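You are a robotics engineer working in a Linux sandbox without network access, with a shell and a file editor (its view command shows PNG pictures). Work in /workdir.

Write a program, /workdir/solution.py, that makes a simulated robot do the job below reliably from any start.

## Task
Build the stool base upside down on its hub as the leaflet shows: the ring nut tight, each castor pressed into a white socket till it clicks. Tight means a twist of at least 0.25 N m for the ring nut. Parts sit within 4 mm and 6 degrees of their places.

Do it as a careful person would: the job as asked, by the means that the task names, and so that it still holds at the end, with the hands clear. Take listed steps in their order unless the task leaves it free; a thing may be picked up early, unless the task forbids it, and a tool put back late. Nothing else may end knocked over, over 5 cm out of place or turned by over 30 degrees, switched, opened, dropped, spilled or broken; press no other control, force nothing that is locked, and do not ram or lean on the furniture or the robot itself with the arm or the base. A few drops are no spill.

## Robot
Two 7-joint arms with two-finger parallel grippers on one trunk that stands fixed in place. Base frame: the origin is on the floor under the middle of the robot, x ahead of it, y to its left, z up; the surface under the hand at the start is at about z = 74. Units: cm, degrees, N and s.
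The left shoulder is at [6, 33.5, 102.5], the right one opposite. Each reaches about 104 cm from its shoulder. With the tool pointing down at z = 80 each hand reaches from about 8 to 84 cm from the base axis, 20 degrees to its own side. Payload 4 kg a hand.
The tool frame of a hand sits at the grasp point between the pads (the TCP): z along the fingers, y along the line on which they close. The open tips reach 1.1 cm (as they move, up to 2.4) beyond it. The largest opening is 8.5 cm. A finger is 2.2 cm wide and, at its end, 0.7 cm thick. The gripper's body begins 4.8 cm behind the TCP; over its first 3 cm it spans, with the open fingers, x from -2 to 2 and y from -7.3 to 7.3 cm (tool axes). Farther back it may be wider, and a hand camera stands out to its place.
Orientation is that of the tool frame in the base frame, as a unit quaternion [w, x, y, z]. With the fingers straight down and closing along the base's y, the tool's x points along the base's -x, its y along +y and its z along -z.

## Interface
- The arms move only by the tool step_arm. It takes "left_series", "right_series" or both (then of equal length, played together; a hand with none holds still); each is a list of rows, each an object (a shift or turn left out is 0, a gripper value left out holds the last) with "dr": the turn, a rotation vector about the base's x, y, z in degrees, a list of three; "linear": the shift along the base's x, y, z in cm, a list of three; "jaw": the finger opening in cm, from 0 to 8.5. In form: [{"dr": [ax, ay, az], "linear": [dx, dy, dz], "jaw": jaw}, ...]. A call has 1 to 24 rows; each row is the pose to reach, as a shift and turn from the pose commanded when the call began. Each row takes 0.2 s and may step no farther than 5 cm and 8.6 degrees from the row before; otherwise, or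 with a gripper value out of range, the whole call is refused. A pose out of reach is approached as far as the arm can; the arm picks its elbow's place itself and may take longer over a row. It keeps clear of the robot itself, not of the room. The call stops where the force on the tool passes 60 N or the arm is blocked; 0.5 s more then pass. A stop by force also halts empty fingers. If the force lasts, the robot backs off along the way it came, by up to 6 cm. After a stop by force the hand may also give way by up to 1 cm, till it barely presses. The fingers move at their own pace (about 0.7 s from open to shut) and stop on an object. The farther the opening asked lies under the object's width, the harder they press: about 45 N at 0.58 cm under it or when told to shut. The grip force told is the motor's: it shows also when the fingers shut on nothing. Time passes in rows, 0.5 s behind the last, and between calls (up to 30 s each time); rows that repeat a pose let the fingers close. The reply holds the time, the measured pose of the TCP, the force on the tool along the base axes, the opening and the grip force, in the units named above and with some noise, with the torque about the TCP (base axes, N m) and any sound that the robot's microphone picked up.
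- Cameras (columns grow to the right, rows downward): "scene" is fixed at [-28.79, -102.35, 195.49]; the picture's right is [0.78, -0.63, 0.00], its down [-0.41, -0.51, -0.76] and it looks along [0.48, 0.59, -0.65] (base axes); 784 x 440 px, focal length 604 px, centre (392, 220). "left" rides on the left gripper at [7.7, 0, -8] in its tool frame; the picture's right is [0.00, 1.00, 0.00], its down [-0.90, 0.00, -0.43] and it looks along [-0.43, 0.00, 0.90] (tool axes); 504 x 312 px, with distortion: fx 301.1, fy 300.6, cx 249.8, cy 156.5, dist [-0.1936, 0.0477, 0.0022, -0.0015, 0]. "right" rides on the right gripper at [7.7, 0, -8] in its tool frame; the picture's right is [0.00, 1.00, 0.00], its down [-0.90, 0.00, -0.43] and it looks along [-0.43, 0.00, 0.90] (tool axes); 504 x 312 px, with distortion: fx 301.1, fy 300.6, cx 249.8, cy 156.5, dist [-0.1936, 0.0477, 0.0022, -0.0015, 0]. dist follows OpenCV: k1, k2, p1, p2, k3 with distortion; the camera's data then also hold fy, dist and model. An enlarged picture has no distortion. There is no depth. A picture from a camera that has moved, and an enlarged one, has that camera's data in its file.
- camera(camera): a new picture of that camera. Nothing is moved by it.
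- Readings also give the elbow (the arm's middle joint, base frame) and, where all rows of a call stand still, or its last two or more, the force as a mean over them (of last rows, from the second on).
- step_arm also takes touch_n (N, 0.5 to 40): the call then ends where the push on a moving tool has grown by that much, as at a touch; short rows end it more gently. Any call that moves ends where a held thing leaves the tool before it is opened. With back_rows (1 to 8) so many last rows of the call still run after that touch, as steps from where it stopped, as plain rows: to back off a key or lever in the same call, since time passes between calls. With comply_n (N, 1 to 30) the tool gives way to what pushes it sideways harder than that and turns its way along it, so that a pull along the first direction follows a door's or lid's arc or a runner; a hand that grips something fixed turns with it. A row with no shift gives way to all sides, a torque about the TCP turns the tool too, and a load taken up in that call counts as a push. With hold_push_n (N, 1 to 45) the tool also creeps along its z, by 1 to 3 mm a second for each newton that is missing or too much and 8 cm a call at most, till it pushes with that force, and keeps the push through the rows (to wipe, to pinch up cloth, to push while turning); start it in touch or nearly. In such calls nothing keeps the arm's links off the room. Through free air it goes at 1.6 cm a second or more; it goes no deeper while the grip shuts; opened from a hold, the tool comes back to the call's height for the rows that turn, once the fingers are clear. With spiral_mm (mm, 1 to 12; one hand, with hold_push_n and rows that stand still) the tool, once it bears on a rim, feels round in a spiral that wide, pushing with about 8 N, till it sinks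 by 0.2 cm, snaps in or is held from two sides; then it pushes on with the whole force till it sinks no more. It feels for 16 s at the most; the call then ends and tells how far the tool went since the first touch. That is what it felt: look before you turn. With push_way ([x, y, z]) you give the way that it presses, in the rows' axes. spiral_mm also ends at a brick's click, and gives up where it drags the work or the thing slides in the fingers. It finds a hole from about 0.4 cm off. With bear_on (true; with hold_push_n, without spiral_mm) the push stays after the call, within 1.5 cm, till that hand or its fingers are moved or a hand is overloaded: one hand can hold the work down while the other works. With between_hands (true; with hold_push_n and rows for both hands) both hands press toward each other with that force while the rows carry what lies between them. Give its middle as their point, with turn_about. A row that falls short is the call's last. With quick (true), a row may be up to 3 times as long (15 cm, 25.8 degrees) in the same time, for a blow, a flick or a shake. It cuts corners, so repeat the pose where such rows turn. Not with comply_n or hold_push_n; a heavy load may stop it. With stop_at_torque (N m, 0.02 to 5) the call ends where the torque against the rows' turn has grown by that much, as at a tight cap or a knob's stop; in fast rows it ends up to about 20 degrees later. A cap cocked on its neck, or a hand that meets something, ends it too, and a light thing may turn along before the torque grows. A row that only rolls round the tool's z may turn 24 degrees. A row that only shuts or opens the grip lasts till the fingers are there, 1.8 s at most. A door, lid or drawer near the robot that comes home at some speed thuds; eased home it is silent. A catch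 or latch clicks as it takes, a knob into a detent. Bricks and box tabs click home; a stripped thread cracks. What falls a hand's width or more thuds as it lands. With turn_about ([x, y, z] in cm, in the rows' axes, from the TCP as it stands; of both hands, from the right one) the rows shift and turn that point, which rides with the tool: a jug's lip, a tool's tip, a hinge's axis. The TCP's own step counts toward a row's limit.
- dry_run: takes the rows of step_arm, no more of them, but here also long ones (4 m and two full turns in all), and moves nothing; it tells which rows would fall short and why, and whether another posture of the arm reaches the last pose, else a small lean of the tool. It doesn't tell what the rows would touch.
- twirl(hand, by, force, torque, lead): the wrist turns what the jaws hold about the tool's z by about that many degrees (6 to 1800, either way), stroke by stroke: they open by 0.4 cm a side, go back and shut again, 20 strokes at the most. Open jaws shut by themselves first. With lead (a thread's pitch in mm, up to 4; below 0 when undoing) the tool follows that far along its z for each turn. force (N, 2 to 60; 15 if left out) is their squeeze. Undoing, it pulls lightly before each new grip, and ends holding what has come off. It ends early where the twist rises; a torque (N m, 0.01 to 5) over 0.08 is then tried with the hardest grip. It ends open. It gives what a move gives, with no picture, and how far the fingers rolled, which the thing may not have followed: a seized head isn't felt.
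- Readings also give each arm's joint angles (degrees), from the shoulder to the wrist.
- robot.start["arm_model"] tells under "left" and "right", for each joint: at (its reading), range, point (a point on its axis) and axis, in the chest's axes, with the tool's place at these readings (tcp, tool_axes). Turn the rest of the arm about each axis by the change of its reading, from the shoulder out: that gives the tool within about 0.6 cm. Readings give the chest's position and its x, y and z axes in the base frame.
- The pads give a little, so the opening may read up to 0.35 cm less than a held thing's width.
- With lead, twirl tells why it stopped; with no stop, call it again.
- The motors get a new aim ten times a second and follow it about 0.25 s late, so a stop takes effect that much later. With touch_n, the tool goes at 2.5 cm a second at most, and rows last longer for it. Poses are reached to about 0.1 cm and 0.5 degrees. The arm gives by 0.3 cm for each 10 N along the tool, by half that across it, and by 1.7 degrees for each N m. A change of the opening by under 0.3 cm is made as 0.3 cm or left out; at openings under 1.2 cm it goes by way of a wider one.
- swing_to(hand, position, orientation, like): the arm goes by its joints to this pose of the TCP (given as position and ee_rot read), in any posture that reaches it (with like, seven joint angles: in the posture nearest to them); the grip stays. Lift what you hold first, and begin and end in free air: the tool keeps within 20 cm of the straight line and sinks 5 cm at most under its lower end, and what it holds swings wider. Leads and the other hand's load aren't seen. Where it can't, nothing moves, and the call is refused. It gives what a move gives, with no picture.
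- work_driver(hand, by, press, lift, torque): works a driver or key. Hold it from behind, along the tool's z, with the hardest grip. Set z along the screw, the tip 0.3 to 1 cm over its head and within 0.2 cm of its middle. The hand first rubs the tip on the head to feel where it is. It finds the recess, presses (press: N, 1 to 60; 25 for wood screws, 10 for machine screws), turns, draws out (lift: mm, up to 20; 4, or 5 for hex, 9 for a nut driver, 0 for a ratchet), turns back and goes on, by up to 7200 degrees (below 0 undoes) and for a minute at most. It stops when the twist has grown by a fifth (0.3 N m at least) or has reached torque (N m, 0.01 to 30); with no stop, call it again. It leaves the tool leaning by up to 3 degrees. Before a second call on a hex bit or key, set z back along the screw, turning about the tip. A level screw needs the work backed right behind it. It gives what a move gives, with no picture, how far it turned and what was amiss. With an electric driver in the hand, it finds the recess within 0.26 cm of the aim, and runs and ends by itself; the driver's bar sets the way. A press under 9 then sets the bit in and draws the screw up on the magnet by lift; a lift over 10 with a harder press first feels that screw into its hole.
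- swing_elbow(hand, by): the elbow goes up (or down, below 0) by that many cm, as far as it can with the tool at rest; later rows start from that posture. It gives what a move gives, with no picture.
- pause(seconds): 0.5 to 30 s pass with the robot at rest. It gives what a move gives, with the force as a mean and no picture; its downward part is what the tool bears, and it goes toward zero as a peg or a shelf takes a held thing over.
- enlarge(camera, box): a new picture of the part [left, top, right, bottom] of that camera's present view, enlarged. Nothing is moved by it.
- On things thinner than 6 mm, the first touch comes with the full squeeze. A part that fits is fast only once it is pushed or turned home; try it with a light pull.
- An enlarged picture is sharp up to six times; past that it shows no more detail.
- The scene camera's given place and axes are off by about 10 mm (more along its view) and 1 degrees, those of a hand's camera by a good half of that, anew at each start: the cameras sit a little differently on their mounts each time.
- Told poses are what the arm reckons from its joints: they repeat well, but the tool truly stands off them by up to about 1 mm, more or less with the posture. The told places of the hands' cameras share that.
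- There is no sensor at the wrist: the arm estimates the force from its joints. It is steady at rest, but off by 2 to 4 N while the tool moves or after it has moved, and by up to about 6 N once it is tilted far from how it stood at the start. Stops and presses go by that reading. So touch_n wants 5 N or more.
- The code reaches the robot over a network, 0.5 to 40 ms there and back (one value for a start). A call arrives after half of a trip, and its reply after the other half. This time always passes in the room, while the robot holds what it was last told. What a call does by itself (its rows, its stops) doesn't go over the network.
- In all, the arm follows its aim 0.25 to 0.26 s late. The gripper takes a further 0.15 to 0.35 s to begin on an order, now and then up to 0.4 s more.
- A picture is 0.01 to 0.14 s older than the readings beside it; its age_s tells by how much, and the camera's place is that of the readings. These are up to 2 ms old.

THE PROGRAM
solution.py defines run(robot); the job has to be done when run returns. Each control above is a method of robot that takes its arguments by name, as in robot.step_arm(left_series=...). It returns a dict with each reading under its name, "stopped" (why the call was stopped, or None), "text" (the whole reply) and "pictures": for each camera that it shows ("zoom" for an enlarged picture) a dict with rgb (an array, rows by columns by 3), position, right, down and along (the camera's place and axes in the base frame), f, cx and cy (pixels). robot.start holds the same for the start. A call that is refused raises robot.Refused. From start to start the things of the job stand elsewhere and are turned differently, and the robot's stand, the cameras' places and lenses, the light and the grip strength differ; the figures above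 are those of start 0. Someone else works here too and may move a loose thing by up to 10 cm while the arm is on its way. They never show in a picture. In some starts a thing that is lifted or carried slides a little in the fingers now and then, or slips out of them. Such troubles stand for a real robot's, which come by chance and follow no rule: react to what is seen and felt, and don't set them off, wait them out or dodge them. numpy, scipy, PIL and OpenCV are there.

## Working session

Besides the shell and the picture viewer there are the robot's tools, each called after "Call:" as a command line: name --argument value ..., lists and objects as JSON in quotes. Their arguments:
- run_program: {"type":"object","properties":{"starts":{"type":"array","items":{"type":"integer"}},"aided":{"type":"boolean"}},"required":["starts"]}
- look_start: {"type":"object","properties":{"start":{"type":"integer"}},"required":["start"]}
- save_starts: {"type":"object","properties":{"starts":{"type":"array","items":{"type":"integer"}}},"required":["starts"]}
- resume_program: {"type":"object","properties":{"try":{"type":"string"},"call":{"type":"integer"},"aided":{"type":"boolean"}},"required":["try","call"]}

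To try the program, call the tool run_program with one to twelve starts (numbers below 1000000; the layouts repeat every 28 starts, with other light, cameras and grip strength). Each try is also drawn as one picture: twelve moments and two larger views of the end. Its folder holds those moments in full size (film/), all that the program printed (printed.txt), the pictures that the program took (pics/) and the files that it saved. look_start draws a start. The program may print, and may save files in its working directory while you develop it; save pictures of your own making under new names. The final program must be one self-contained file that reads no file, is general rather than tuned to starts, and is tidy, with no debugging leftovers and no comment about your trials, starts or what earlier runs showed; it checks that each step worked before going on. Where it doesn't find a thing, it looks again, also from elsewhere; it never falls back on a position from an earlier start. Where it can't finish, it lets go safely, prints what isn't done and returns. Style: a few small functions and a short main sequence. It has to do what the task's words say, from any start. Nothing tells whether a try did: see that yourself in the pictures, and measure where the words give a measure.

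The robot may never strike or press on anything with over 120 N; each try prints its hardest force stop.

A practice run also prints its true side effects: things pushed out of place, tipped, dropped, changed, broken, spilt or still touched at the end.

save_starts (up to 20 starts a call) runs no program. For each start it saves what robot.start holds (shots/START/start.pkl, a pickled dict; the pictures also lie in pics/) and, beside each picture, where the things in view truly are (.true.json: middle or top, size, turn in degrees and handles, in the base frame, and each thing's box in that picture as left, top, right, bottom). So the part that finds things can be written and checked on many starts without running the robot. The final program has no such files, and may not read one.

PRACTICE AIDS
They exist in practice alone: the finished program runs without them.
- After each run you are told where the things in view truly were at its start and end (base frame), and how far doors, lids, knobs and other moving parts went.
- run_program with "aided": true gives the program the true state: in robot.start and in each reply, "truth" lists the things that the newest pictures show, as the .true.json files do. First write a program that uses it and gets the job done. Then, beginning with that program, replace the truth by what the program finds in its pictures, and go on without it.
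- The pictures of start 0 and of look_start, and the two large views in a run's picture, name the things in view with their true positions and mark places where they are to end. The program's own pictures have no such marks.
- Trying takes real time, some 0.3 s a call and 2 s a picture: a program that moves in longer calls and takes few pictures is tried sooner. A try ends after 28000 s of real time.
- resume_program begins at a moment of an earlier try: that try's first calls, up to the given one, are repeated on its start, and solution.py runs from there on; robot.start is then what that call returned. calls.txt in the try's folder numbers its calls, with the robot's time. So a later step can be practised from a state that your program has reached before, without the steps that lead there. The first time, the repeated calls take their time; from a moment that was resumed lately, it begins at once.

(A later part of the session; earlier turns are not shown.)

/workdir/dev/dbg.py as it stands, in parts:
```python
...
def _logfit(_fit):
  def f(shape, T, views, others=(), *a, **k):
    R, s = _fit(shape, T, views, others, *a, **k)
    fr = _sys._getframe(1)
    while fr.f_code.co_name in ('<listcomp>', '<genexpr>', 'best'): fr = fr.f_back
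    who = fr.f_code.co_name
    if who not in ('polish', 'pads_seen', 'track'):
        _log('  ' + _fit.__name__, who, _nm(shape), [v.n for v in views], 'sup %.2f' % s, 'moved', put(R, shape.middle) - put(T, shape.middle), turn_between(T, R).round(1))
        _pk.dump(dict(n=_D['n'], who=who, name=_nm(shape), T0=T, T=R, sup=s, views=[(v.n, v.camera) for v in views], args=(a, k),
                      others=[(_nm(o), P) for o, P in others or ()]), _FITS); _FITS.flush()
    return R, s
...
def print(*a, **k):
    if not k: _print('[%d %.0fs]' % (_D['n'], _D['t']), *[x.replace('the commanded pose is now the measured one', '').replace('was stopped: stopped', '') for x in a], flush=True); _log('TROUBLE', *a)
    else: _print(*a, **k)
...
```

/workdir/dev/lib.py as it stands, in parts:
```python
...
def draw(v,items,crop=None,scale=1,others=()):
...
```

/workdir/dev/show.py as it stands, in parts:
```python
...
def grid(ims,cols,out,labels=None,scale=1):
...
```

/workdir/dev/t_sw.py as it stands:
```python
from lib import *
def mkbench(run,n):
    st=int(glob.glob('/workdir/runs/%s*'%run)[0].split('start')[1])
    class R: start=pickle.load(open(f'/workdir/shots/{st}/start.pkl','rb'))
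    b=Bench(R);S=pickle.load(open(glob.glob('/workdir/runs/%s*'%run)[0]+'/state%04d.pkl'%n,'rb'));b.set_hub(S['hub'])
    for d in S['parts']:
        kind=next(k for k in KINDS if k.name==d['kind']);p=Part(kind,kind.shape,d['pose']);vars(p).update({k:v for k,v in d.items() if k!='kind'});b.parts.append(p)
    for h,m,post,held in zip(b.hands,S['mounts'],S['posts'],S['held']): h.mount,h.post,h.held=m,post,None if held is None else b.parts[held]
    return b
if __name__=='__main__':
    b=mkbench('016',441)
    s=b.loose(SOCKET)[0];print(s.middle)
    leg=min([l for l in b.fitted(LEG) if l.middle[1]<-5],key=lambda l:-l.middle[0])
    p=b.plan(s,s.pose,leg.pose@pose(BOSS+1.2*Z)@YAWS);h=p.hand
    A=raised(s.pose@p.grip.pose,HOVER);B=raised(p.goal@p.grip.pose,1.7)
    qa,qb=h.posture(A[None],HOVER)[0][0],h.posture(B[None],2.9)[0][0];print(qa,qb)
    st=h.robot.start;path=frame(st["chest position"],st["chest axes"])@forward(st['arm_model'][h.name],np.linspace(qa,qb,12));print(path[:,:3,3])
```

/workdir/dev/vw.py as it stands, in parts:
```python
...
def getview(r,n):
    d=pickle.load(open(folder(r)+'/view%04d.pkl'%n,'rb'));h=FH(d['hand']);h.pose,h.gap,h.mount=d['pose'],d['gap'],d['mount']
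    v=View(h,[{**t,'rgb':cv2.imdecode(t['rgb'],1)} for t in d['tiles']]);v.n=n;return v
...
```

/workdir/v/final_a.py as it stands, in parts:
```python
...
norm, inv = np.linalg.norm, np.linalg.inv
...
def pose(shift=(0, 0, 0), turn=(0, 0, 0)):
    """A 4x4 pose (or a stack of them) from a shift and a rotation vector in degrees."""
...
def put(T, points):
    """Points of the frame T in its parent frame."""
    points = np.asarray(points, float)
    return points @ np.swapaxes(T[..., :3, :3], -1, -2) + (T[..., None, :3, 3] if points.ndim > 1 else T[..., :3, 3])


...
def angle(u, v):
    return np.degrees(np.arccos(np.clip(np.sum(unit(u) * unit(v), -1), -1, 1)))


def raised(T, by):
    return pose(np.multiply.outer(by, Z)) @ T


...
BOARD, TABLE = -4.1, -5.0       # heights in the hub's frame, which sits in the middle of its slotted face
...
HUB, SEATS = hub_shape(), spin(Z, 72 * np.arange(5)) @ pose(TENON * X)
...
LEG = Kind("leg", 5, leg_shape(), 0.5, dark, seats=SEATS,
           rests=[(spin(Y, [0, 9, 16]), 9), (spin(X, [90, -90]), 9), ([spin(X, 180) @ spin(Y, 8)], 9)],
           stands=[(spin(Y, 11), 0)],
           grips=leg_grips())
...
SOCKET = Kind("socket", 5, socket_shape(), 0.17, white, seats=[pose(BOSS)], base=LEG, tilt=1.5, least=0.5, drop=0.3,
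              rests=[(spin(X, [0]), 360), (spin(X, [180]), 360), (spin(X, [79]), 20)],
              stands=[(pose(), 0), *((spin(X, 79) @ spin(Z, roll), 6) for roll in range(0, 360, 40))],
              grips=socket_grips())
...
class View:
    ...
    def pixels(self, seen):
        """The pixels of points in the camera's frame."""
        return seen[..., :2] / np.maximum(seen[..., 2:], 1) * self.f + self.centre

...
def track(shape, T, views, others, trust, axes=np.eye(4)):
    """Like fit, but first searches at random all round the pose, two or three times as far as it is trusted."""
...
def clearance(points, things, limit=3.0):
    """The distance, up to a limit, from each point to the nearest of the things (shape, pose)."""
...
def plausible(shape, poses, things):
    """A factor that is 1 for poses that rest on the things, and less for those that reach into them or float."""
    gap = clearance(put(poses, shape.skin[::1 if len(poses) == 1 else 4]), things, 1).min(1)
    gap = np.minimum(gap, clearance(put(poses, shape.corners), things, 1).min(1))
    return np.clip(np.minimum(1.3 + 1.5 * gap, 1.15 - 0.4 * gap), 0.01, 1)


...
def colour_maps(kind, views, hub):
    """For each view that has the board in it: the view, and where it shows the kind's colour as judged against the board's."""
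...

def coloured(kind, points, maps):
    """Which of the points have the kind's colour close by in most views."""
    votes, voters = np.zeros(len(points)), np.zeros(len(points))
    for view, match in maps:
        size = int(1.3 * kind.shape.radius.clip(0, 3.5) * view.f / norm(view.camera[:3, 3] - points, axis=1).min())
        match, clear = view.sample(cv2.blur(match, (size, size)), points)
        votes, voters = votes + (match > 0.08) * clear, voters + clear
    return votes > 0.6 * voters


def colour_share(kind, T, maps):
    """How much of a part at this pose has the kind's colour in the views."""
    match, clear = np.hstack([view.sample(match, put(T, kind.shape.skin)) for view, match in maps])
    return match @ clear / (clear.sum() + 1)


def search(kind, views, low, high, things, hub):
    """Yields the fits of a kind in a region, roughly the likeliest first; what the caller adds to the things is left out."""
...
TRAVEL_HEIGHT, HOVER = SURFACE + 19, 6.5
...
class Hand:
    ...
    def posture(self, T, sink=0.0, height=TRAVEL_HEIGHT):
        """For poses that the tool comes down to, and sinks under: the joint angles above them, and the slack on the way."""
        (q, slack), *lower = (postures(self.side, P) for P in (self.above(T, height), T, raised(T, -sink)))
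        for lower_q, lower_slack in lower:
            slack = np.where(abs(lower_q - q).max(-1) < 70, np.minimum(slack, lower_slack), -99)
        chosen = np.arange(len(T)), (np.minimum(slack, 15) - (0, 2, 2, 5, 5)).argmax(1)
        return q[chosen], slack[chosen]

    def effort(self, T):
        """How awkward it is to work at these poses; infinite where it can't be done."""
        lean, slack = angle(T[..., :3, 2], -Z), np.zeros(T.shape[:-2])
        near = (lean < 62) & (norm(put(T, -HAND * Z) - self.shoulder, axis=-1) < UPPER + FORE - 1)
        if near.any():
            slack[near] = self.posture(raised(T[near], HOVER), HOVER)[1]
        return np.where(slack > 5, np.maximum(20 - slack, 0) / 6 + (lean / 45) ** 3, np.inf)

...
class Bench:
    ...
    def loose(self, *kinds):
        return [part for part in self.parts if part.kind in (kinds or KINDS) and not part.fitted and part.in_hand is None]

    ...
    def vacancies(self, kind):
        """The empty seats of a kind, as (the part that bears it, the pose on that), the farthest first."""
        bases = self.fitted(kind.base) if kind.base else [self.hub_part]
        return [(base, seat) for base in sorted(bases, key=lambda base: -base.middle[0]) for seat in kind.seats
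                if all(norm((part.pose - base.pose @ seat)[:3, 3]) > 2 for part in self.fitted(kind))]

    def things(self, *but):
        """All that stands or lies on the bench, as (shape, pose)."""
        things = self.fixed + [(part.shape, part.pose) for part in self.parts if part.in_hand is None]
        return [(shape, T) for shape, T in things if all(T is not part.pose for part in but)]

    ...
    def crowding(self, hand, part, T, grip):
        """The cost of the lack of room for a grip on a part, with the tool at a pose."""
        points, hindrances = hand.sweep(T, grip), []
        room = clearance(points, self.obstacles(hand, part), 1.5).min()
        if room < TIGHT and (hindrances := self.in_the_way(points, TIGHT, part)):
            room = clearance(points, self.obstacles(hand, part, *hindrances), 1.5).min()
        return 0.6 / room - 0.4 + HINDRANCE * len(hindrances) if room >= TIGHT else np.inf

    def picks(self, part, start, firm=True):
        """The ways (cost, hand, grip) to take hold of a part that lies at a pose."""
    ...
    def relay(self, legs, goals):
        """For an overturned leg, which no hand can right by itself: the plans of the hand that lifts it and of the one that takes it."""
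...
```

Call:
run_program --starts '[21,23,26,51,54]' --aided true

```text
start 21: the program ran to its end; ended at 195 s after 101 calls; force stops 0; side effects: none; picture: runs/035_start21/film.png
truly, at the start (base frame, cm): stool leg middle [50.2, 44.8, 77.8], turned 90.0 degrees; white socket middle [73.1, -19.7, 76.1], turned 133.0 degrees; stool leg middle [56.3, 44.8, 77.8], turned 90.0 degrees; white socket middle [79.3, -23.1, 76.1], turned 145.0 degrees; stool leg middle [62.4, 44.8, 77.8], turned 90.0 degrees; white socket middle [83.6, -17.4, 76.1], turned -128.0 degrees; stool leg middle [68.5, 44.8, 77.8], turned 90.0 degrees; white socket middle [48.6, -37.3, 75.2], turned 39.0 degrees; stool leg middle [80.2, 41.1, 76.8], turned 105.0 degrees; white socket middle [68.5, -38.0, 75.2], turned -173.0 degrees; clamp plate middle [50.6, -12.9, 75.4], turned 119.0 degrees; stool castor middle [76.8, -36.6, 76.0], turned -34.0 degrees; stool castor middle [58.7, -35.0, 76.0], turned -28.0 degrees; stool castor middle [63.5, -7.0, 76.9], turned -175.0 degrees; stool castor middle [62.0, -22.5, 76.9], turned 95.0 degrees; stool castor middle [65.1, 0.7, 77.0], turned 21.0 degrees
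truly, at the end (base frame, cm): stool leg middle [50.2, 44.8, 77.8], turned 90.0 degrees; white socket middle [73.1, -19.7, 76.1], turned 133.0 degrees; stool leg middle [56.3, 44.8, 77.8], turned 90.0 degrees; white socket middle [79.3, -23.1, 76.1], turned 145.0 degrees; stool leg middle [62.4, 44.8, 77.8], turned 90.0 degrees; white socket middle [83.6, -17.4, 76.1], turned -128.0 degrees; stool leg middle [68.5, 44.8, 77.8], turned 90.0 degrees; white socket middle [48.6, -37.3, 75.2], turned 39.0 degrees; stool leg middle [80.2, 41.1, 76.8], turned 105.0 degrees; white socket middle [68.5, -38.0, 75.2], turned -173.0 degrees; clamp plate middle [50.6, -12.9, 75.4], turned 119.0 degrees; stool castor middle [76.8, -36.6, 76.0], turned -34.0 degrees; stool castor middle [58.7, -35.0, 76.0], turned -28.0 degrees; stool castor middle [63.5, -7.0, 76.9], turned -175.0 degrees; stool castor middle [62.0, -22.5, 76.9], turned 95.0 degrees; stool castor middle [65.1, 0.7, 77.0], turned 21.0 degrees
[101 195s 334] survey [67.45 12.   79.02] r[0. 0. 0.] [1, 1, 5, 5, 5] drift [ 0.01 -0.11  0.03] [ 0.02  0.1  -0.01]
[101 195s 334] [('plate', array([ 50.62, -12.96,  75.62])), ('ring nut', array([ 65.47, -15.06,  75.95])), ('leg', array([68.42, 44.84, 77.9 ])), ('leg', array([50.18, 44.82, 77.9 ])), ('leg', array([62.34, 44.84, 77.89])), ('leg', array([56.26, 44.82, 77.91])), ('leg', array([80.07, 41.08, 76.96])), ('castor', array([ 61.92, -21.23,  77.07])), ('castor', array([66.27,  1.15, 76.86])), ('castor', array([62.17, -7.29, 76.86])), ('castor', array([ 77.73, -37.34,  76.11])), ('castor', array([ 59.84, -35.55,  76.06])), ('socket', array([ 83.46, -17.44,  76.3 ])), ('socket', array([ 68.41, -37.99,  75.41])), ('socket', array([ 79.17, -22.99,  76.33])), ('socket', array([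 48.61, -37.3 ,  75.36])), ('socket', array([ 72.98, -19.7 ,  76.28]))]
[101 195s 334] end [0, 0, 0, 0, 0] aside None presses None

start 23: the program ran to its end; ended at 220 s after 117 calls; force stops 0; side effects: none; picture: runs/035_start23/film.png
truly, at the start (base frame, cm): stool leg middle [50.2, 44.8, 77.8], turned 90.0 degrees; white socket middle [64.0, -16.0, 76.1], turned -104.0 degrees; stool leg middle [56.3, 44.8, 77.8], turned 90.0 degrees; white socket middle [76.9, -22.2, 76.1], turned 66.0 degrees; stool leg middle [62.4, 44.8, 77.8], turned 90.0 degrees; white socket middle [82.1, -24.5, 76.1], turned -151.0 degrees; stool leg middle [72.4, 44.7, 77.8], turned 123.0 degrees; white socket middle [47.1, -39.4, 75.2], turned 138.0 degrees; stool leg middle [81.9, 23.3, 76.8], turned 89.0 degrees; white socket middle [64.5, -38.5, 75.2], turned 55.0 degrees; clamp plate middle [55.2, -10.2, 75.4], turned -90.0 degrees; stool castor middle [48.6, -38.9, 76.0], turned 17.0 degrees; stool castor middle [55.1, -17.7, 77.0], turned -131.0 degrees; stool castor middle [80.8, -38.1, 76.0], turned 105.0 degrees; stool castor middle [64.5, -23.9, 76.9], turned 84.0 degrees; stool castor middle [66.5, -0.7, 76.9], turned 21.0 degrees
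truly, at the end (base frame, cm): stool leg middle [50.2, 44.8, 77.8], turned 90.0 degrees; white socket middle [64.0, -16.0, 76.1], turned -104.0 degrees; stool leg middle [56.3, 44.8, 77.8], turned 90.0 degrees; white socket middle [76.9, -22.2, 76.1], turned 66.0 degrees; stool leg middle [62.4, 44.8, 77.8], turned 90.0 degrees; white socket middle [82.1, -24.5, 76.1], turned -151.0 degrees; stool leg middle [72.4, 44.7, 77.8], turned 123.0 degrees; white socket middle [47.1, -39.4, 75.2], turned 138.0 degrees; stool leg middle [81.9, 23.3, 76.8], turned 89.0 degrees; white socket middle [64.5, -38.5, 75.2], turned 55.0 degrees; clamp plate middle [55.2, -10.2, 75.4], turned -90.0 degrees; stool castor middle [48.6, -38.9, 76.0], turned 17.0 degrees; stool castor middle [55.1, -17.7, 77.0], turned -131.0 degrees; stool castor middle [80.8, -38.1, 76.0], turned 105.0 degrees; stool castor middle [64.5, -23.9, 76.9], turned 84.0 degrees; stool castor middle [66.5, -0.7, 76.9], turned 21.0 degrees
[99 195s 325] survey [67.54 12.02 79.02] r[ 0.   0.  -0.3] [1, 1, 5, 5, 4] drift [ 0.1  -0.06 -0.04] [-0.03  0.14  0.01]
[99 195s 325] [('plate', array([ 55.29, -10.15,  75.53])), ('ring nut', array([ 79.23, -12.86,  75.97])), ('leg', array([56.36, 44.86, 77.85])), ('leg', array([62.47, 44.84, 77.85])), ('leg', array([50.25, 44.87, 77.88])), ('leg', array([72.4 , 44.65, 77.94])), ('leg', array([81.83, 23.2 , 76.95])), ('castor', array([ 80.56, -36.86,  76.19])), ('castor', array([ 54.15, -16.81,  77.2 ])), ('castor', array([ 64.56, -22.54,  76.99])), ('castor', array([ 49.8 , -38.43,  76.06])), ('castor', array([67.82, -0.39, 76.84])), ('socket', array([ 76.89, -22.19,  76.3 ])), ('socket', array([ 82.05, -24.52,  76.33])), ('socket', array([ 64.51, -38.53,  75.38])), ('socket',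 array([ 63.92, -16.05,  76.31]))]
[117 220s 366] end [0, 0, 0, 0, 0] aside None presses None

start 26: the program ran to its end; ended at 219 s after 102 calls; force stops 0; side effects: none; picture: runs/035_start26/film.png
truly, at the start (base frame, cm): stool leg middle [50.2, 34.8, 77.8], turned 90.0 degrees; white socket middle [66.9, -32.7, 76.1], turned -86.0 degrees; stool leg middle [56.3, 34.8, 77.8], turned 90.0 degrees; white socket middle [84.4, -25.7, 76.1], turned 93.0 degrees; stool leg middle [62.4, 34.8, 77.8], turned 90.0 degrees; white socket middle [72.9, -25.9, 76.1], turned 111.0 degrees; stool leg middle [68.5, 34.8, 77.8], turned 90.0 degrees; white socket middle [61.7, -17.0, 76.1], turned -26.0 degrees; stool leg middle [80.3, 37.3, 76.4], turned 101.0 degrees; white socket middle [73.7, -46.7, 75.2], turned 160.0 degrees; clamp plate middle [51.3, -23.6, 75.4], turned 84.0 degrees; stool castor middle [48.9, -14.6, 76.9], turned 74.0 degrees; stool castor middle [56.5, -12.1, 76.9], turned -134.0 degrees; stool castor middle [59.2, -51.2, 77.2], turned -35.0 degrees; stool castor middle [58.8, -33.2, 78.4], turned 0.0 degrees; stool castor middle [63.4, -11.9, 76.9], turned 23.0 degrees
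truly, at the end (base frame, cm): stool leg middle [50.2, 34.8, 77.8], turned 90.0 degrees; white socket middle [66.9, -32.7, 76.1], turned -86.0 degrees; stool leg middle [56.3, 34.8, 77.8], turned 90.0 degrees; white socket middle [84.4, -25.7, 76.1], turned 93.0 degrees; stool leg middle [62.4, 34.8, 77.8], turned 90.0 degrees; white socket middle [72.9, -25.9, 76.1], turned 111.0 degrees; stool leg middle [68.5, 34.8, 77.8], turned 90.0 degrees; white socket middle [61.7, -17.0, 76.1], turned -26.0 degrees; stool leg middle [80.3, 37.3, 76.4], turned 101.0 degrees; white socket middle [73.7, -46.7, 75.2], turned 160.0 degrees; clamp plate middle [51.3, -23.6, 75.4], turned 84.0 degrees; stool castor middle [48.9, -14.6, 76.9], turned 74.0 degrees; stool castor middle [56.5, -12.1, 76.9], turned -134.0 degrees; stool castor middle [59.2, -51.2, 77.2], turned -35.0 degrees; stool castor middle [58.8, -33.2, 78.4], turned 0.0 degrees; stool castor middle [63.4, -11.9, 76.9], turned 23.0 degrees
[102 219s 364] survey [67.53  1.9  79.06] r[ 0.   0.  -0.1] [1, 1, 5, 5, 5] drift [ 0.11 -0.06 -0.01] [-0.05  0.11  0.1 ]
[102 219s 364] [('plate', array([ 51.44, -23.62,  75.6 ])), ('ring nut', array([ 65.63, -25.07,  75.93])), ('leg', array([68.57, 34.6 , 77.81])), ('leg', array([50.26, 34.65, 77.79])), ('leg', array([62.48, 34.62, 77.8 ])), ('leg', array([56.37, 34.63, 77.8 ])), ('leg', array([80.45, 37.02, 76.39])), ('castor', array([ 59.03, -33.24,  79.78])), ('castor', array([ 55.65, -13.03,  76.96])), ('castor', array([ 49.28, -13.32,  77.07])), ('castor', array([ 58.98, -50.99,  76.13])), ('castor', array([ 64.7 , -11.31,  76.87])), ('socket', array([ 84.49, -25.77,  76.28])), ('socket', array([ 66.83, -32.62,  76.35])), ('socket', array([ 73.75, -46.75,  75.41])), ('socket',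 array([ 73.01, -25.96,  76.3 ])), ('socket', array([ 61.81, -17.04,  76.29]))]
[102 219s 364] end [0, 0, 0, 0, 0] aside None presses None

start 51: the program ran to its end; ended at 224 s after 118 calls; force stops 0; side effects: none; picture: runs/035_start51/film.png
truly, at the start (base frame, cm): stool leg middle [50.2, 44.8, 77.8], turned 90.0 degrees; white socket middle [64.0, -16.0, 76.1], turned -104.0 degrees; stool leg middle [56.3, 44.8, 77.8], turned 90.0 degrees; white socket middle [76.9, -22.2, 76.1], turned 66.0 degrees; stool leg middle [62.4, 44.8, 77.8], turned 90.0 degrees; white socket middle [82.1, -24.5, 76.1], turned -151.0 degrees; stool leg middle [72.4, 44.7, 77.8], turned 123.0 degrees; white socket middle [47.1, -39.4, 75.2], turned 138.0 degrees; stool leg middle [81.9, 23.3, 76.8], turned 89.0 degrees; white socket middle [64.5, -38.5, 75.2], turned 55.0 degrees; clamp plate middle [55.2, -10.2, 75.4], turned -90.0 degrees; stool castor middle [48.6, -38.9, 76.0], turned 17.0 degrees; stool castor middle [55.1, -17.7, 77.0], turned -131.0 degrees; stool castor middle [80.8, -38.1, 76.0], turned 105.0 degrees; stool castor middle [64.5, -23.9, 76.9], turned 84.0 degrees; stool castor middle [66.5, -0.7, 76.9], turned 21.0 degrees
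truly, at the end (base frame, cm): stool leg middle [50.2, 44.8, 77.8], turned 90.0 degrees; white socket middle [64.0, -16.0, 76.1], turned -104.0 degrees; stool leg middle [56.3, 44.8, 77.8], turned 90.0 degrees; white socket middle [76.9, -22.2, 76.1], turned 66.0 degrees; stool leg middle [62.4, 44.8, 77.8], turned 90.0 degrees; white socket middle [82.1, -24.5, 76.1], turned -151.0 degrees; stool leg middle [72.4, 44.7, 77.8], turned 123.0 degrees; white socket middle [47.1, -39.4, 75.2], turned 138.0 degrees; stool leg middle [81.9, 23.3, 76.8], turned 89.0 degrees; white socket middle [64.5, -38.5, 75.2], turned 55.0 degrees; clamp plate middle [55.2, -10.2, 75.4], turned -90.0 degrees; stool castor middle [48.6, -38.9, 76.0], turned 17.0 degrees; stool castor middle [55.1, -17.7, 77.0], turned -131.0 degrees; stool castor middle [80.8, -38.1, 76.0], turned 105.0 degrees; stool castor middle [64.5, -23.9, 76.9], turned 84.0 degrees; stool castor middle [66.5, -0.7, 76.9], turned 21.0 degrees
[100 199s 339] survey [67.44 12.01 78.95] r[0. 0. 0.] [1, 1, 5, 5, 4] drift [ 0.07  0.02 -0.03] [0.06 0.06 0.03]
[100 199s 339] [('plate', array([ 55.09, -10.15,  75.48])), ('ring nut', array([ 79.08, -12.73,  75.84])), ('leg', array([62.36, 44.76, 77.78])), ('leg', array([72.33, 44.64, 77.75])), ('leg', array([56.27, 44.75, 77.81])), ('leg', array([50.17, 44.76, 77.78])), ('leg', array([81.76, 23.24, 76.85])), ('castor', array([ 64.43, -22.48,  76.88])), ('castor', array([ 80.56, -36.76,  75.99])), ('castor', array([67.69, -0.31, 76.88])), ('castor', array([ 49.77, -38.52,  76.02])), ('castor', array([ 53.99, -16.81,  77.08])), ('socket', array([ 63.87, -15.88,  76.2 ])), ('socket', array([ 64.47, -38.47,  75.3 ])), ('socket', array([ 81.92, -24.36,  76.18])), ('socket', array([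 76.78, -22.1 ,  76.16]))]
[118 224s 378] end [0, 0, 0, 0, 0] aside None presses None

start 54: the program ran to its end; ended at 223 s after 102 calls; force stops 0; side effects: none; picture: runs/035_start54/film.png
truly, at the start (base frame, cm): stool leg middle [50.2, 34.8, 77.8], turned 90.0 degrees; white socket middle [66.9, -32.7, 76.1], turned -86.0 degrees; stool leg middle [56.3, 34.8, 77.8], turned 90.0 degrees; white socket middle [84.4, -25.7, 76.1], turned 93.0 degrees; stool leg middle [62.4, 34.8, 77.8], turned 90.0 degrees; white socket middle [72.9, -25.9, 76.1], turned 111.0 degrees; stool leg middle [68.5, 34.8, 77.8], turned 90.0 degrees; white socket middle [61.7, -17.0, 76.1], turned -26.0 degrees; stool leg middle [80.3, 37.3, 76.4], turned 101.0 degrees; white socket middle [73.7, -46.7, 75.2], turned 160.0 degrees; clamp plate middle [51.3, -23.6, 75.4], turned 84.0 degrees; stool castor middle [48.9, -14.6, 76.9], turned 74.0 degrees; stool castor middle [56.5, -12.1, 76.9], turned -134.0 degrees; stool castor middle [59.2, -51.2, 77.2], turned -35.0 degrees; stool castor middle [58.8, -33.2, 78.4], turned 0.0 degrees; stool castor middle [63.4, -11.9, 76.9], turned 23.0 degrees
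truly, at the end (base frame, cm): stool leg middle [50.2, 34.8, 77.8], turned 90.0 degrees; white socket middle [66.9, -32.7, 76.1], turned -86.0 degrees; stool leg middle [56.3, 34.8, 77.8], turned 90.0 degrees; white socket middle [84.4, -25.7, 76.1], turned 93.0 degrees; stool leg middle [62.4, 34.8, 77.8], turned 90.0 degrees; white socket middle [72.9, -25.9, 76.1], turned 111.0 degrees; stool leg middle [68.5, 34.8, 77.8], turned 90.0 degrees; white socket middle [61.7, -17.0, 76.1], turned -26.0 degrees; stool leg middle [80.3, 37.3, 76.4], turned 101.0 degrees; white socket middle [73.7, -46.7, 75.2], turned 160.0 degrees; clamp plate middle [51.3, -23.6, 75.4], turned 84.0 degrees; stool castor middle [48.9, -14.6, 76.9], turned 74.0 degrees; stool castor middle [56.5, -12.1, 76.9], turned -134.0 degrees; stool castor middle [59.2, -51.2, 77.2], turned -35.0 degrees; stool castor middle [58.8, -33.2, 78.4], turned 0.0 degrees; stool castor middle [63.4, -11.9, 76.9], turned 23.0 degrees
[102 223s 376] survey [67.53  1.99 78.97] r[0.  0.  0.1] [1, 1, 5, 5, 5] drift [ 0.01 -0.05  0.05] [ 0.02  0.11 -0.05]
[102 223s 376] [('plate', array([ 51.38, -23.63,  75.48])), ('ring nut', array([ 65.58, -25.04,  75.81])), ('leg', array([50.23, 34.79, 78.01])), ('leg', array([62.34, 34.83, 77.94])), ('leg', array([68.39, 34.82, 77.96])), ('leg', array([56.26, 34.79, 77.97])), ('leg', array([80.17, 37.28, 76.56])), ('castor', array([ 58.99, -33.23,  79.72])), ('castor', array([ 55.57, -13.02,  76.86])), ('castor', array([ 64.58, -11.24,  76.81])), ('castor', array([ 49.19, -13.27,  76.92])), ('castor', array([ 58.9 , -51.13,  75.88])), ('socket', array([ 73.77, -46.68,  75.28])), ('socket', array([ 66.89, -32.56,  76.22])), ('socket', array([ 84.47, -25.7 ,  76.18])), ('socket',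 array([ 72.95, -25.9 ,  76.19])), ('socket', array([ 61.78, -17.03,  76.15]))]
[102 223s 376] end [0, 0, 0, 0, 0] aside None presses None
```

```bash
cd /workdir/dev; cat > t_26.py <<'E'
from t_sw import *
b=mkbench('035_start26',102)
legs=b.loose(LEG);L=[l for l in legs if l.pose[2,2]<.6][0];print(L.pose)
for k,(l,s) in enumerate(zip([l for l in legs if l is not L],(0,1,2,3))): l.pose=b.hub@SEATS[s];l.fitted=True
b.parts=[p for p in b.parts if p.kind is LEG]
goals=np.array([b.hub@s for _,s in b.vacancies(LEG)]);print(goals[:,:3,3])
P=b.picks(L,L.pose,False);print(len(P))
for c,h,g in sorted(P,key=lambda p:p[0])[:30]: T=L.pose@g.pose;print('%.1f'%c,h.name,g.pose[:3,3],T[:3,2],T[:3,0])
G=[g for g in LEG.grips if not g.firm];poses=L.pose@np.array([g.pose for g in G])
for h in b.hands:
    e=h.effort(poses)
    for g,T,x in zip(G,poses,e):
        if angle(T[:3,2],-Z)<50 and abs(T[2,1])<.3: print(h.name,g.pose[:3,3],T[:3,2],T[:3,0],'%.1f'%x,'slack %.0f'%h.posture(raised(T[None],HOVER),HOVER)[1][0],'crowd %.1f'%b.crowding(h,L,T,g))
print(b.relay([L],goals))
E
python3 t_26.py 2>&1 | head -120
```

```text
[[-0.18  0.    0.98 82.51]
 [ 0.98  0.01  0.18 28.48]
 [-0.    1.   -0.01 76.42]
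 [ 0.    0.    0.    1.  ]]
[[68.46 -0.99 79.06]]
0
left [ 4.74  1.15 -1.52] [ 0.08 -0.71 -0.7 ] [ 0.08 -0.7   0.71] inf slack -8 crowd 1.4
left [ 4.41  1.4  -1.54] [ 0.05 -0.5  -0.86] [ 0.1  -0.86  0.5 ] inf slack -5 crowd 1.0
left [ 4.02  1.57 -1.57] [ 0.03 -0.26 -0.96] [ 0.11 -0.96  0.26] inf slack -6 crowd 0.6
left [ 3.6   1.62 -1.6 ] [-0.   -0.01 -1.  ] [ 0.11 -0.99  0.  ] inf slack -10 crowd 0.4
left [ 3.18  1.57 -1.63] [-0.03  0.25 -0.97] [ 0.11 -0.96 -0.25] inf slack -17 crowd 0.6
left [ 2.79  1.4  -1.66] [-0.06  0.49 -0.87] [ 0.1  -0.86 -0.5 ] inf slack -26 crowd 0.9
left [ 2.46  1.15 -1.68] [-0.08  0.7  -0.71] [ 0.08 -0.71 -0.7 ] inf slack -36 crowd 1.4
left [ 2.46  1.15 -1.68] [-0.08  0.7  -0.71] [-0.08  0.71  0.7 ] inf slack -36 crowd 1.3
left [ 2.79  1.4  -1.66] [-0.06  0.49 -0.87] [-0.1   0.86  0.5 ] inf slack -26 crowd 1.0
left [ 3.18  1.57 -1.63] [-0.03  0.25 -0.97] [-0.11  0.96  0.25] inf slack -17 crowd 0.6
left [ 3.6   1.62 -1.6 ] [-0.   -0.01 -1.  ] [-0.11  0.99 -0.  ] inf slack -10 crowd 0.4
left [ 4.02  1.57 -1.57] [ 0.03 -0.26 -0.96] [-0.11  0.96 -0.26] inf slack -6 crowd 0.6
left [ 4.41  1.4  -1.54] [ 0.05 -0.5  -0.86] [-0.1   0.86 -0.5 ] inf slack -5 crowd 1.0
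left [10.64  1.17 -0.14] [-0.03 -0.71 -0.7 ] [-0.03 -0.7   0.71] inf slack -35 crowd 4.7
left [10.31  1.43 -0.21] [-0.03 -0.5  -0.86] [-0.03 -0.86  0.5 ] inf slack -25 crowd 1.1
left [ 9.92  1.6  -0.3 ] [-0.02 -0.26 -0.96] [-0.04 -0.96  0.26] inf slack -17 crowd 0.7
left [ 9.5   1.65 -0.4 ] [-0.   -0.01 -1.  ] [-0.04 -1.    0.01] inf slack -11 crowd 0.4
left [ 9.08  1.6  -0.5 ] [ 0.01  0.25 -0.97] [-0.04 -0.97 -0.25] inf slack -8 crowd 0.6
left [ 8.69  1.43 -0.59] [ 0.02  0.49 -0.87] [-0.04 -0.87 -0.5 ] inf slack -8 crowd 1.0
left [ 8.36  1.17 -0.66] [ 0.03  0.7  -0.71] [-0.03 -0.71 -0.7 ] inf slack -11 crowd 1.6
left [ 8.36  1.17 -0.66] [ 0.03  0.7  -0.71] [0.03 0.71 0.7 ] inf slack -11 crowd 1.6
left [ 8.69  1.43 -0.59] [ 0.02  0.49 -0.87] [0.04 0.87 0.5 ] inf slack -8 crowd 1.1
left [ 9.08  1.6  -0.5 ] [ 0.01  0.25 -0.97] [0.04 0.97 0.25] inf slack -8 crowd 0.7
left [ 9.5   1.65 -0.4 ] [-0.   -0.01 -1.  ] [ 0.04  1.   -0.01] inf slack -11 crowd 0.4
left [ 9.92  1.6  -0.3 ] [-0.02 -0.26 -0.96] [ 0.04  0.96 -0.26] inf slack -17 crowd 0.7
left [10.31  1.43 -0.21] [-0.03 -0.5  -0.86] [ 0.03  0.86 -0.5 ] inf slack -25 crowd 1.1
left [10.64  1.17 -0.14] [-0.03 -0.71 -0.7 ] [ 0.03  0.7  -0.71] inf slack -35 crowd 2.8
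left [13.15  1.18  0.42] [-0.03 -0.71 -0.7 ] [-0.03 -0.7   0.71] inf slack -40 crowd 1.6
left [12.81  1.44  0.34] [-0.03 -0.5  -0.86] [-0.03 -0.86  0.5 ] inf slack -29 crowd 1.1
left [12.42  1.61  0.25] [-0.02 -0.26 -0.96] [-0.04 -0.96  0.26] inf slack -20 crowd 0.9
left [12.    1.67  0.15] [-0.   -0.01 -1.  ] [-0.04 -1.    0.01] inf slack -13 crowd 0.9
left [11.58  1.61  0.05] [ 0.01  0.25 -0.97] [-0.04 -0.97 -0.25] inf slack -8 crowd 0.9
left [11.19  1.44 -0.04] [ 0.02  0.49 -0.87] [-0.04 -0.87 -0.5 ] inf slack -7 crowd 1.1
left [10.85  1.18 -0.12] [ 0.03  0.7  -0.71] [-0.03 -0.71 -0.7 ] inf slack -9 crowd 1.6
left [10.85  1.18 -0.12] [ 0.03  0.7  -0.71] [0.03 0.71 0.7 ] inf slack -9 crowd 1.6
left [11.19  1.44 -0.04] [ 0.02  0.49 -0.87] [0.04 0.87 0.5 ] inf slack -7 crowd 1.1
left [11.58  1.61  0.05] [ 0.01  0.25 -0.97] [0.04 0.97 0.25] inf slack -8 crowd 0.9
left [12.    1.67  0.15] [-0.   -0.01 -1.  ] [ 0.04  1.   -0.01] inf slack -13 crowd 0.8
left [12.42  1.61  0.25] [-0.02 -0.26 -0.96] [ 0.04  0.96 -0.26] inf slack -20 crowd 0.9
left [12.81  1.44  0.34] [-0.03 -0.5  -0.86] [ 0.03  0.86 -0.5 ] inf slack -29 crowd 1.1
left [13.15  1.18  0.42] [-0.03 -0.71 -0.7 ] [ 0.03  0.7  -0.71] inf slack -40 crowd 1.8
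right [ 4.74  1.15 -1.52] [ 0.08 -0.71 -0.7 ] [ 0.08 -0.7   0.71] inf slack -199 crowd inf
right [ 4.41  1.4  -1.54] [ 0.05 -0.5  -0.86] [ 0.1  -0.86  0.5 ] inf slack -178 crowd inf
right [ 4.02  1.57 -1.57] [ 0.03 -0.26 -0.96] [ 0.11 -0.96  0.26] inf slack -155 crowd inf
right [ 3.6   1.62 -1.6 ] [-0.   -0.01 -1.  ] [ 0.11 -0.99  0.  ] inf slack -130 crowd inf
right [ 3.18  1.57 -1.63] [-0.03  0.25 -0.97] [ 0.11 -0.96 -0.25] inf slack -107 crowd 0.6
right [ 2.79  1.4  -1.66] [-0.06  0.49 -0.87] [ 0.1  -0.86 -0.5 ] inf slack -87 crowd 0.9
right [ 2.46  1.15 -1.68] [-0.08  0.7  -0.71] [ 0.08 -0.71 -0.7 ] inf slack -71 crowd 1.4
right [ 2.46  1.15 -1.68] [-0.08  0.7  -0.71] [-0.08  0.71  0.7 ] inf slack -71 crowd 1.3
right [ 2.79  1.4  -1.66] [-0.06  0.49 -0.87] [-0.1   0.86  0.5 ] inf slack -87 crowd 1.0
right [ 3.18  1.57 -1.63] [-0.03  0.25 -0.97] [-0.11  0.96  0.25] inf slack -107 crowd 0.6
right [ 3.6   1.62 -1.6 ] [-0.   -0.01 -1.  ] [-0.11  0.99 -0.  ] inf slack -130 crowd inf
right [ 4.02  1.57 -1.57] [ 0.03 -0.26 -0.96] [-0.11  0.96 -0.26] inf slack -155 crowd inf
right [ 4.41  1.4  -1.54] [ 0.05 -0.5  -0.86] [-0.1   0.86 -0.5 ] inf slack -178 crowd inf
right [10.64  1.17 -0.14] [-0.03 -0.71 -0.7 ] [-0.03 -0.7   0.71] inf slack -235 crowd inf
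right [10.31  1.43 -0.21] [-0.03 -0.5  -0.86] [-0.03 -0.86  0.5 ] inf slack -210 crowd inf
right [ 9.92  1.6  -0.3 ] [-0.02 -0.26 -0.96] [-0.04 -0.96  0.26] inf slack -181 crowd inf
right [ 9.5   1.65 -0.4 ] [-0.   -0.01 -1.  ] [-0.04 -1.    0.01] inf slack -151 crowd inf
right [ 9.08  1.6  -0.5 ] [ 0.01  0.25 -0.97] [-0.04 -0.97 -0.25] inf slack -121 crowd inf
right [ 8.69  1.43 -0.59] [ 0.02  0.49 -0.87] [-0.04 -0.87 -0.5 ] inf slack -94 crowd 1.0
right [ 8.36  1.17 -0.66] [ 0.03  0.7  -0.71] [-0.03 -0.71 -0.7 ] inf slack -71 crowd 1.6
right [ 8.36  1.17 -0.66] [ 0.03  0.7  -0.71] [0.03 0.71 0.7 ] inf slack -71 crowd 1.6
right [ 8.69  1.43 -0.59] [ 0.02  0.49 -0.87] [0.04 0.87 0.5 ] inf slack -94 crowd inf
right [ 9.08  1.6  -0.5 ] [ 0.01  0.25 -0.97] [0.04 0.97 0.25] inf slack -121 crowd inf
right [ 9.5   1.65 -0.4 ] [-0.   -0.01 -1.  ] [ 0.04  1.   -0.01] inf slack -151 crowd inf
right [ 9.92  1.6  -0.3 ] [-0.02 -0.26 -0.96] [ 0.04  0.96 -0.26] inf slack -181 crowd inf
right [10.31  1.43 -0.21] [-0.03 -0.5  -0.86] [ 0.03  0.86 -0.5 ] inf slack -210 crowd inf
right [10.64  1.17 -0.14] [-0.03 -0.71 -0.7 ] [ 0.03  0.7  -0.71] inf slack -235 crowd inf
right [13.15  1.18  0.42] [-0.03 -0.71 -0.7 ] [-0.03 -0.7   0.71] inf slack -245 crowd inf
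right [12.81  1.44  0.34] [-0.03 -0.5  -0.86] [-0.03 -0.86  0.5 ] inf slack -220 crowd inf
right [12.42  1.61  0.25] [-0.02 -0.26 -0.96] [-0.04 -0.96  0.26] inf slack -191 crowd inf
right [12.    1.67  0.15] [-0.   -0.01 -1.  ] [-0.04 -1.    0.01] inf slack -160 crowd inf
right [11.58  1.61  0.05] [ 0.01  0.25 -0.97] [-0.04 -0.97 -0.25] inf slack -129 crowd inf
right [11.19  1.44 -0.04] [ 0.02  0.49 -0.87] [-0.04 -0.87 -0.5 ] inf slack -102 crowd 1.1
right [10.85  1.18 -0.12] [ 0.03  0.7  -0.71] [-0.03 -0.71 -0.7 ] inf slack -79 crowd 1.6
right [10.85  1.18 -0.12] [ 0.03  0.7  -0.71] [0.03 0.71 0.7 ] inf slack -79 crowd 1.6
right [11.19  1.44 -0.04] [ 0.02  0.49 -0.87] [0.04 0.87 0.5 ] inf slack -102 crowd inf
right [11.58  1.61  0.05] [ 0.01  0.25 -0.97] [0.04 0.97 0.25] inf slack -129 crowd inf
right [12.    1.67  0.15] [-0.   -0.01 -1.  ] [ 0.04  1.   -0.01] inf slack -160 crowd inf
right [12.42  1.61  0.25] [-0.02 -0.26 -0.96] [ 0.04  0.96 -0.26] inf slack -191 crowd inf
right [12.81  1.44  0.34] [-0.03 -0.5  -0.86] [ 0.03  0.86 -0.5 ] inf slack -220 crowd inf
right [13.15  1.18  0.42] [-0.03 -0.71 -0.7 ] [ 0.03  0.7  -0.71] inf slack -245 crowd inf
None
```

```bash
cd /workdir/dev; ls ../runs/035_start23 ../runs/035_start51| tr '\n' ' '; cat > t_23.py <<'E'
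from t_sw import *
from vw import getview
for run,n in (('035_start23',117),('035_start51',118)):
    b=mkbench(run,n)
    ns=sorted(int(f[-8:-4]) for f in glob.glob(f'../runs/{run}/view*.pkl'))
    T0=pose((47.1,-39.4,b.hub[2,3]+TABLE+1.99))
    for name,vs in (('survey',ns[7:11]),('round',ns[-3:])):
        views=[getview(run,k) for k in vs];things=b.things()
        maps=list(colour_maps(SOCKET,views,b.hub))
        T,s=track(SOCKET.shape,T0,views,things,SOCKET.trust)
        m=put(T,SOCKET.shape.middle)
        print(run,name,vs,len(maps),'fit',m,'sup %.2f'%s,'plaus',plausible(SOCKET.shape,T[None],things),'coloured',coloured(SOCKET,m[None],maps),'share %.2f'%colour_share(SOCKET,T,maps),'clear',clearance(m[None],things))
        for T1,s1 in islice(search(SOCKET,views,m-(19,19,1.3),m+(19,19,6),things,b.hub),10): print('   ',put(T1,SOCKET.shape.middle),'%.2f'%s1,int(angle(T1[:3,2],Z)))
        if run.endswith('23'):
            ims=[];
            for v,mt in maps:
                ims.append(cv2.resize(draw(v,[(SOCKET.shape,T)],(m,5),3,things),(300,300)))
                c=put(inv(v.camera),m);q=v.pixels(c);R=int(5*v.f/c[2]);ims.append(cv2.resize(np.dstack([cv2.getRectSubPix(np.uint8(mt*255),(2*R,2*R),tuple(map(float,q)))]*3),(300,300)))
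            grid(ims,4,f'../v/{name}.png',['']*len(ims),1)
E
python3 t_23.py; cd ../v; python3 -c "
from PIL import Image
a,b=Image.open('survey.png'),Image.open('round.png');c=Image.new('RGB',(max(a.width,b.width),a.height+b.height));c.paste(a,(0,0));c.paste(b,(0,a.height));c.save('a.png')"
```

```text
../runs/035_start23: calls.txt film film.png fits.pkl log.txt pics printed.txt solution.py state0099.pkl state0117.pkl view0007.pkl view0013.pkl view0019.pkl view0025.pkl view0032.pkl view0038.pkl view0044.pkl view0051.pkl view0057.pkl view0063.pkl view0069.pkl view0076.pkl view0082.pkl view0088.pkl view0094.pkl view0097.pkl view0099.pkl view0105.pkl view0111.pkl view0117.pkl  ../runs/035_start51: calls.txt film film.png fits.pkl log.txt pics printed.txt solution.py state0100.pkl state0118.pkl view0007.pkl view0013.pkl view0019.pkl view0025.pkl view0032.pkl view0039.pkl view0045.pkl view0052.pkl view0058.pkl view0064.pkl view0070.pkl view0077.pkl view0083.pkl view0089.pkl view0095.pkl view0098.pkl view0100.pkl view0106.pkl view0112.pkl view0118.pkl 035_start23 survey [51, 57, 63, 69] 4 fit [ 46.96 -39.25  75.26] sup 0.52 plaus [0.64] coloured [ True] share 0.16 clear [-0.38]
    [ 64.48 -37.97  77.31] 0.31 64
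    [ 50.46 -37.94  76.82] 0.00 100
    [ 65.77 -23.06  74.95] 0.01 91
    [ 65.76 -23.3   74.74] 0.01 93
    [ 64.45 -37.98  77.26] 0.31 69
    [ 48.98 -40.93  74.96] 0.09 85
    [ 48.73 -37.35  76.6 ] 0.01 172
    [ 50.97 -39.61  76.7 ] 0.00 171
    [ 63.   -21.88  77.63] 0.00 13
    [ 51.06 -40.19  76.53] 0.00 36
035_start23 round [105, 111, 117] 3 fit [ 47.08 -39.32  75.3 ] sup 0.62 plaus [0.52] coloured [ True] share 0.25 clear [-0.36]
    [ 64.09 -38.62  77.68] 0.40 80
    [ 49.76 -39.53  77.01] 0.01 85
    [ 48.63 -37.96  77.44] 0.00 81
    [ 62.85 -23.32  77.2 ] 0.00 26
    [ 46.68 -20.69  75.79] 0.32 74
    [ 65.92 -38.98  75.77] 0.20 102
    [ 63.47 -22.44  76.86] 0.00 94
    [ 48.93 -37.71  77.48] 0.00 90
    [ 64.75 -25.8   75.99] 0.24 171
    [ 40.98 -20.81  74.3 ] 0.50 89Traceback (most recent call last):
  File "/workdir/dev/t_23.py", line 4, in <module>
    b=mkbench(run,n)
  File "/workdir/dev/t_sw.py", line 4, in mkbench
    class R: start=pickle.load(open(f'/workdir/shots/{st}/start.pkl','rb'))
  File "/workdir/dev/t_sw.py", line 4, in R
    class R: start=pickle.load(open(f'/workdir/shots/{st}/start.pkl','rb'))
                               ~~~~^^^^^^^^^^^^^^^^^^^^^^^^^^^^^^^^^^^^^^^
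FileNotFoundError: [Errno 2] No such file or directory: '/workdir/shots/51/start.pkl'
```

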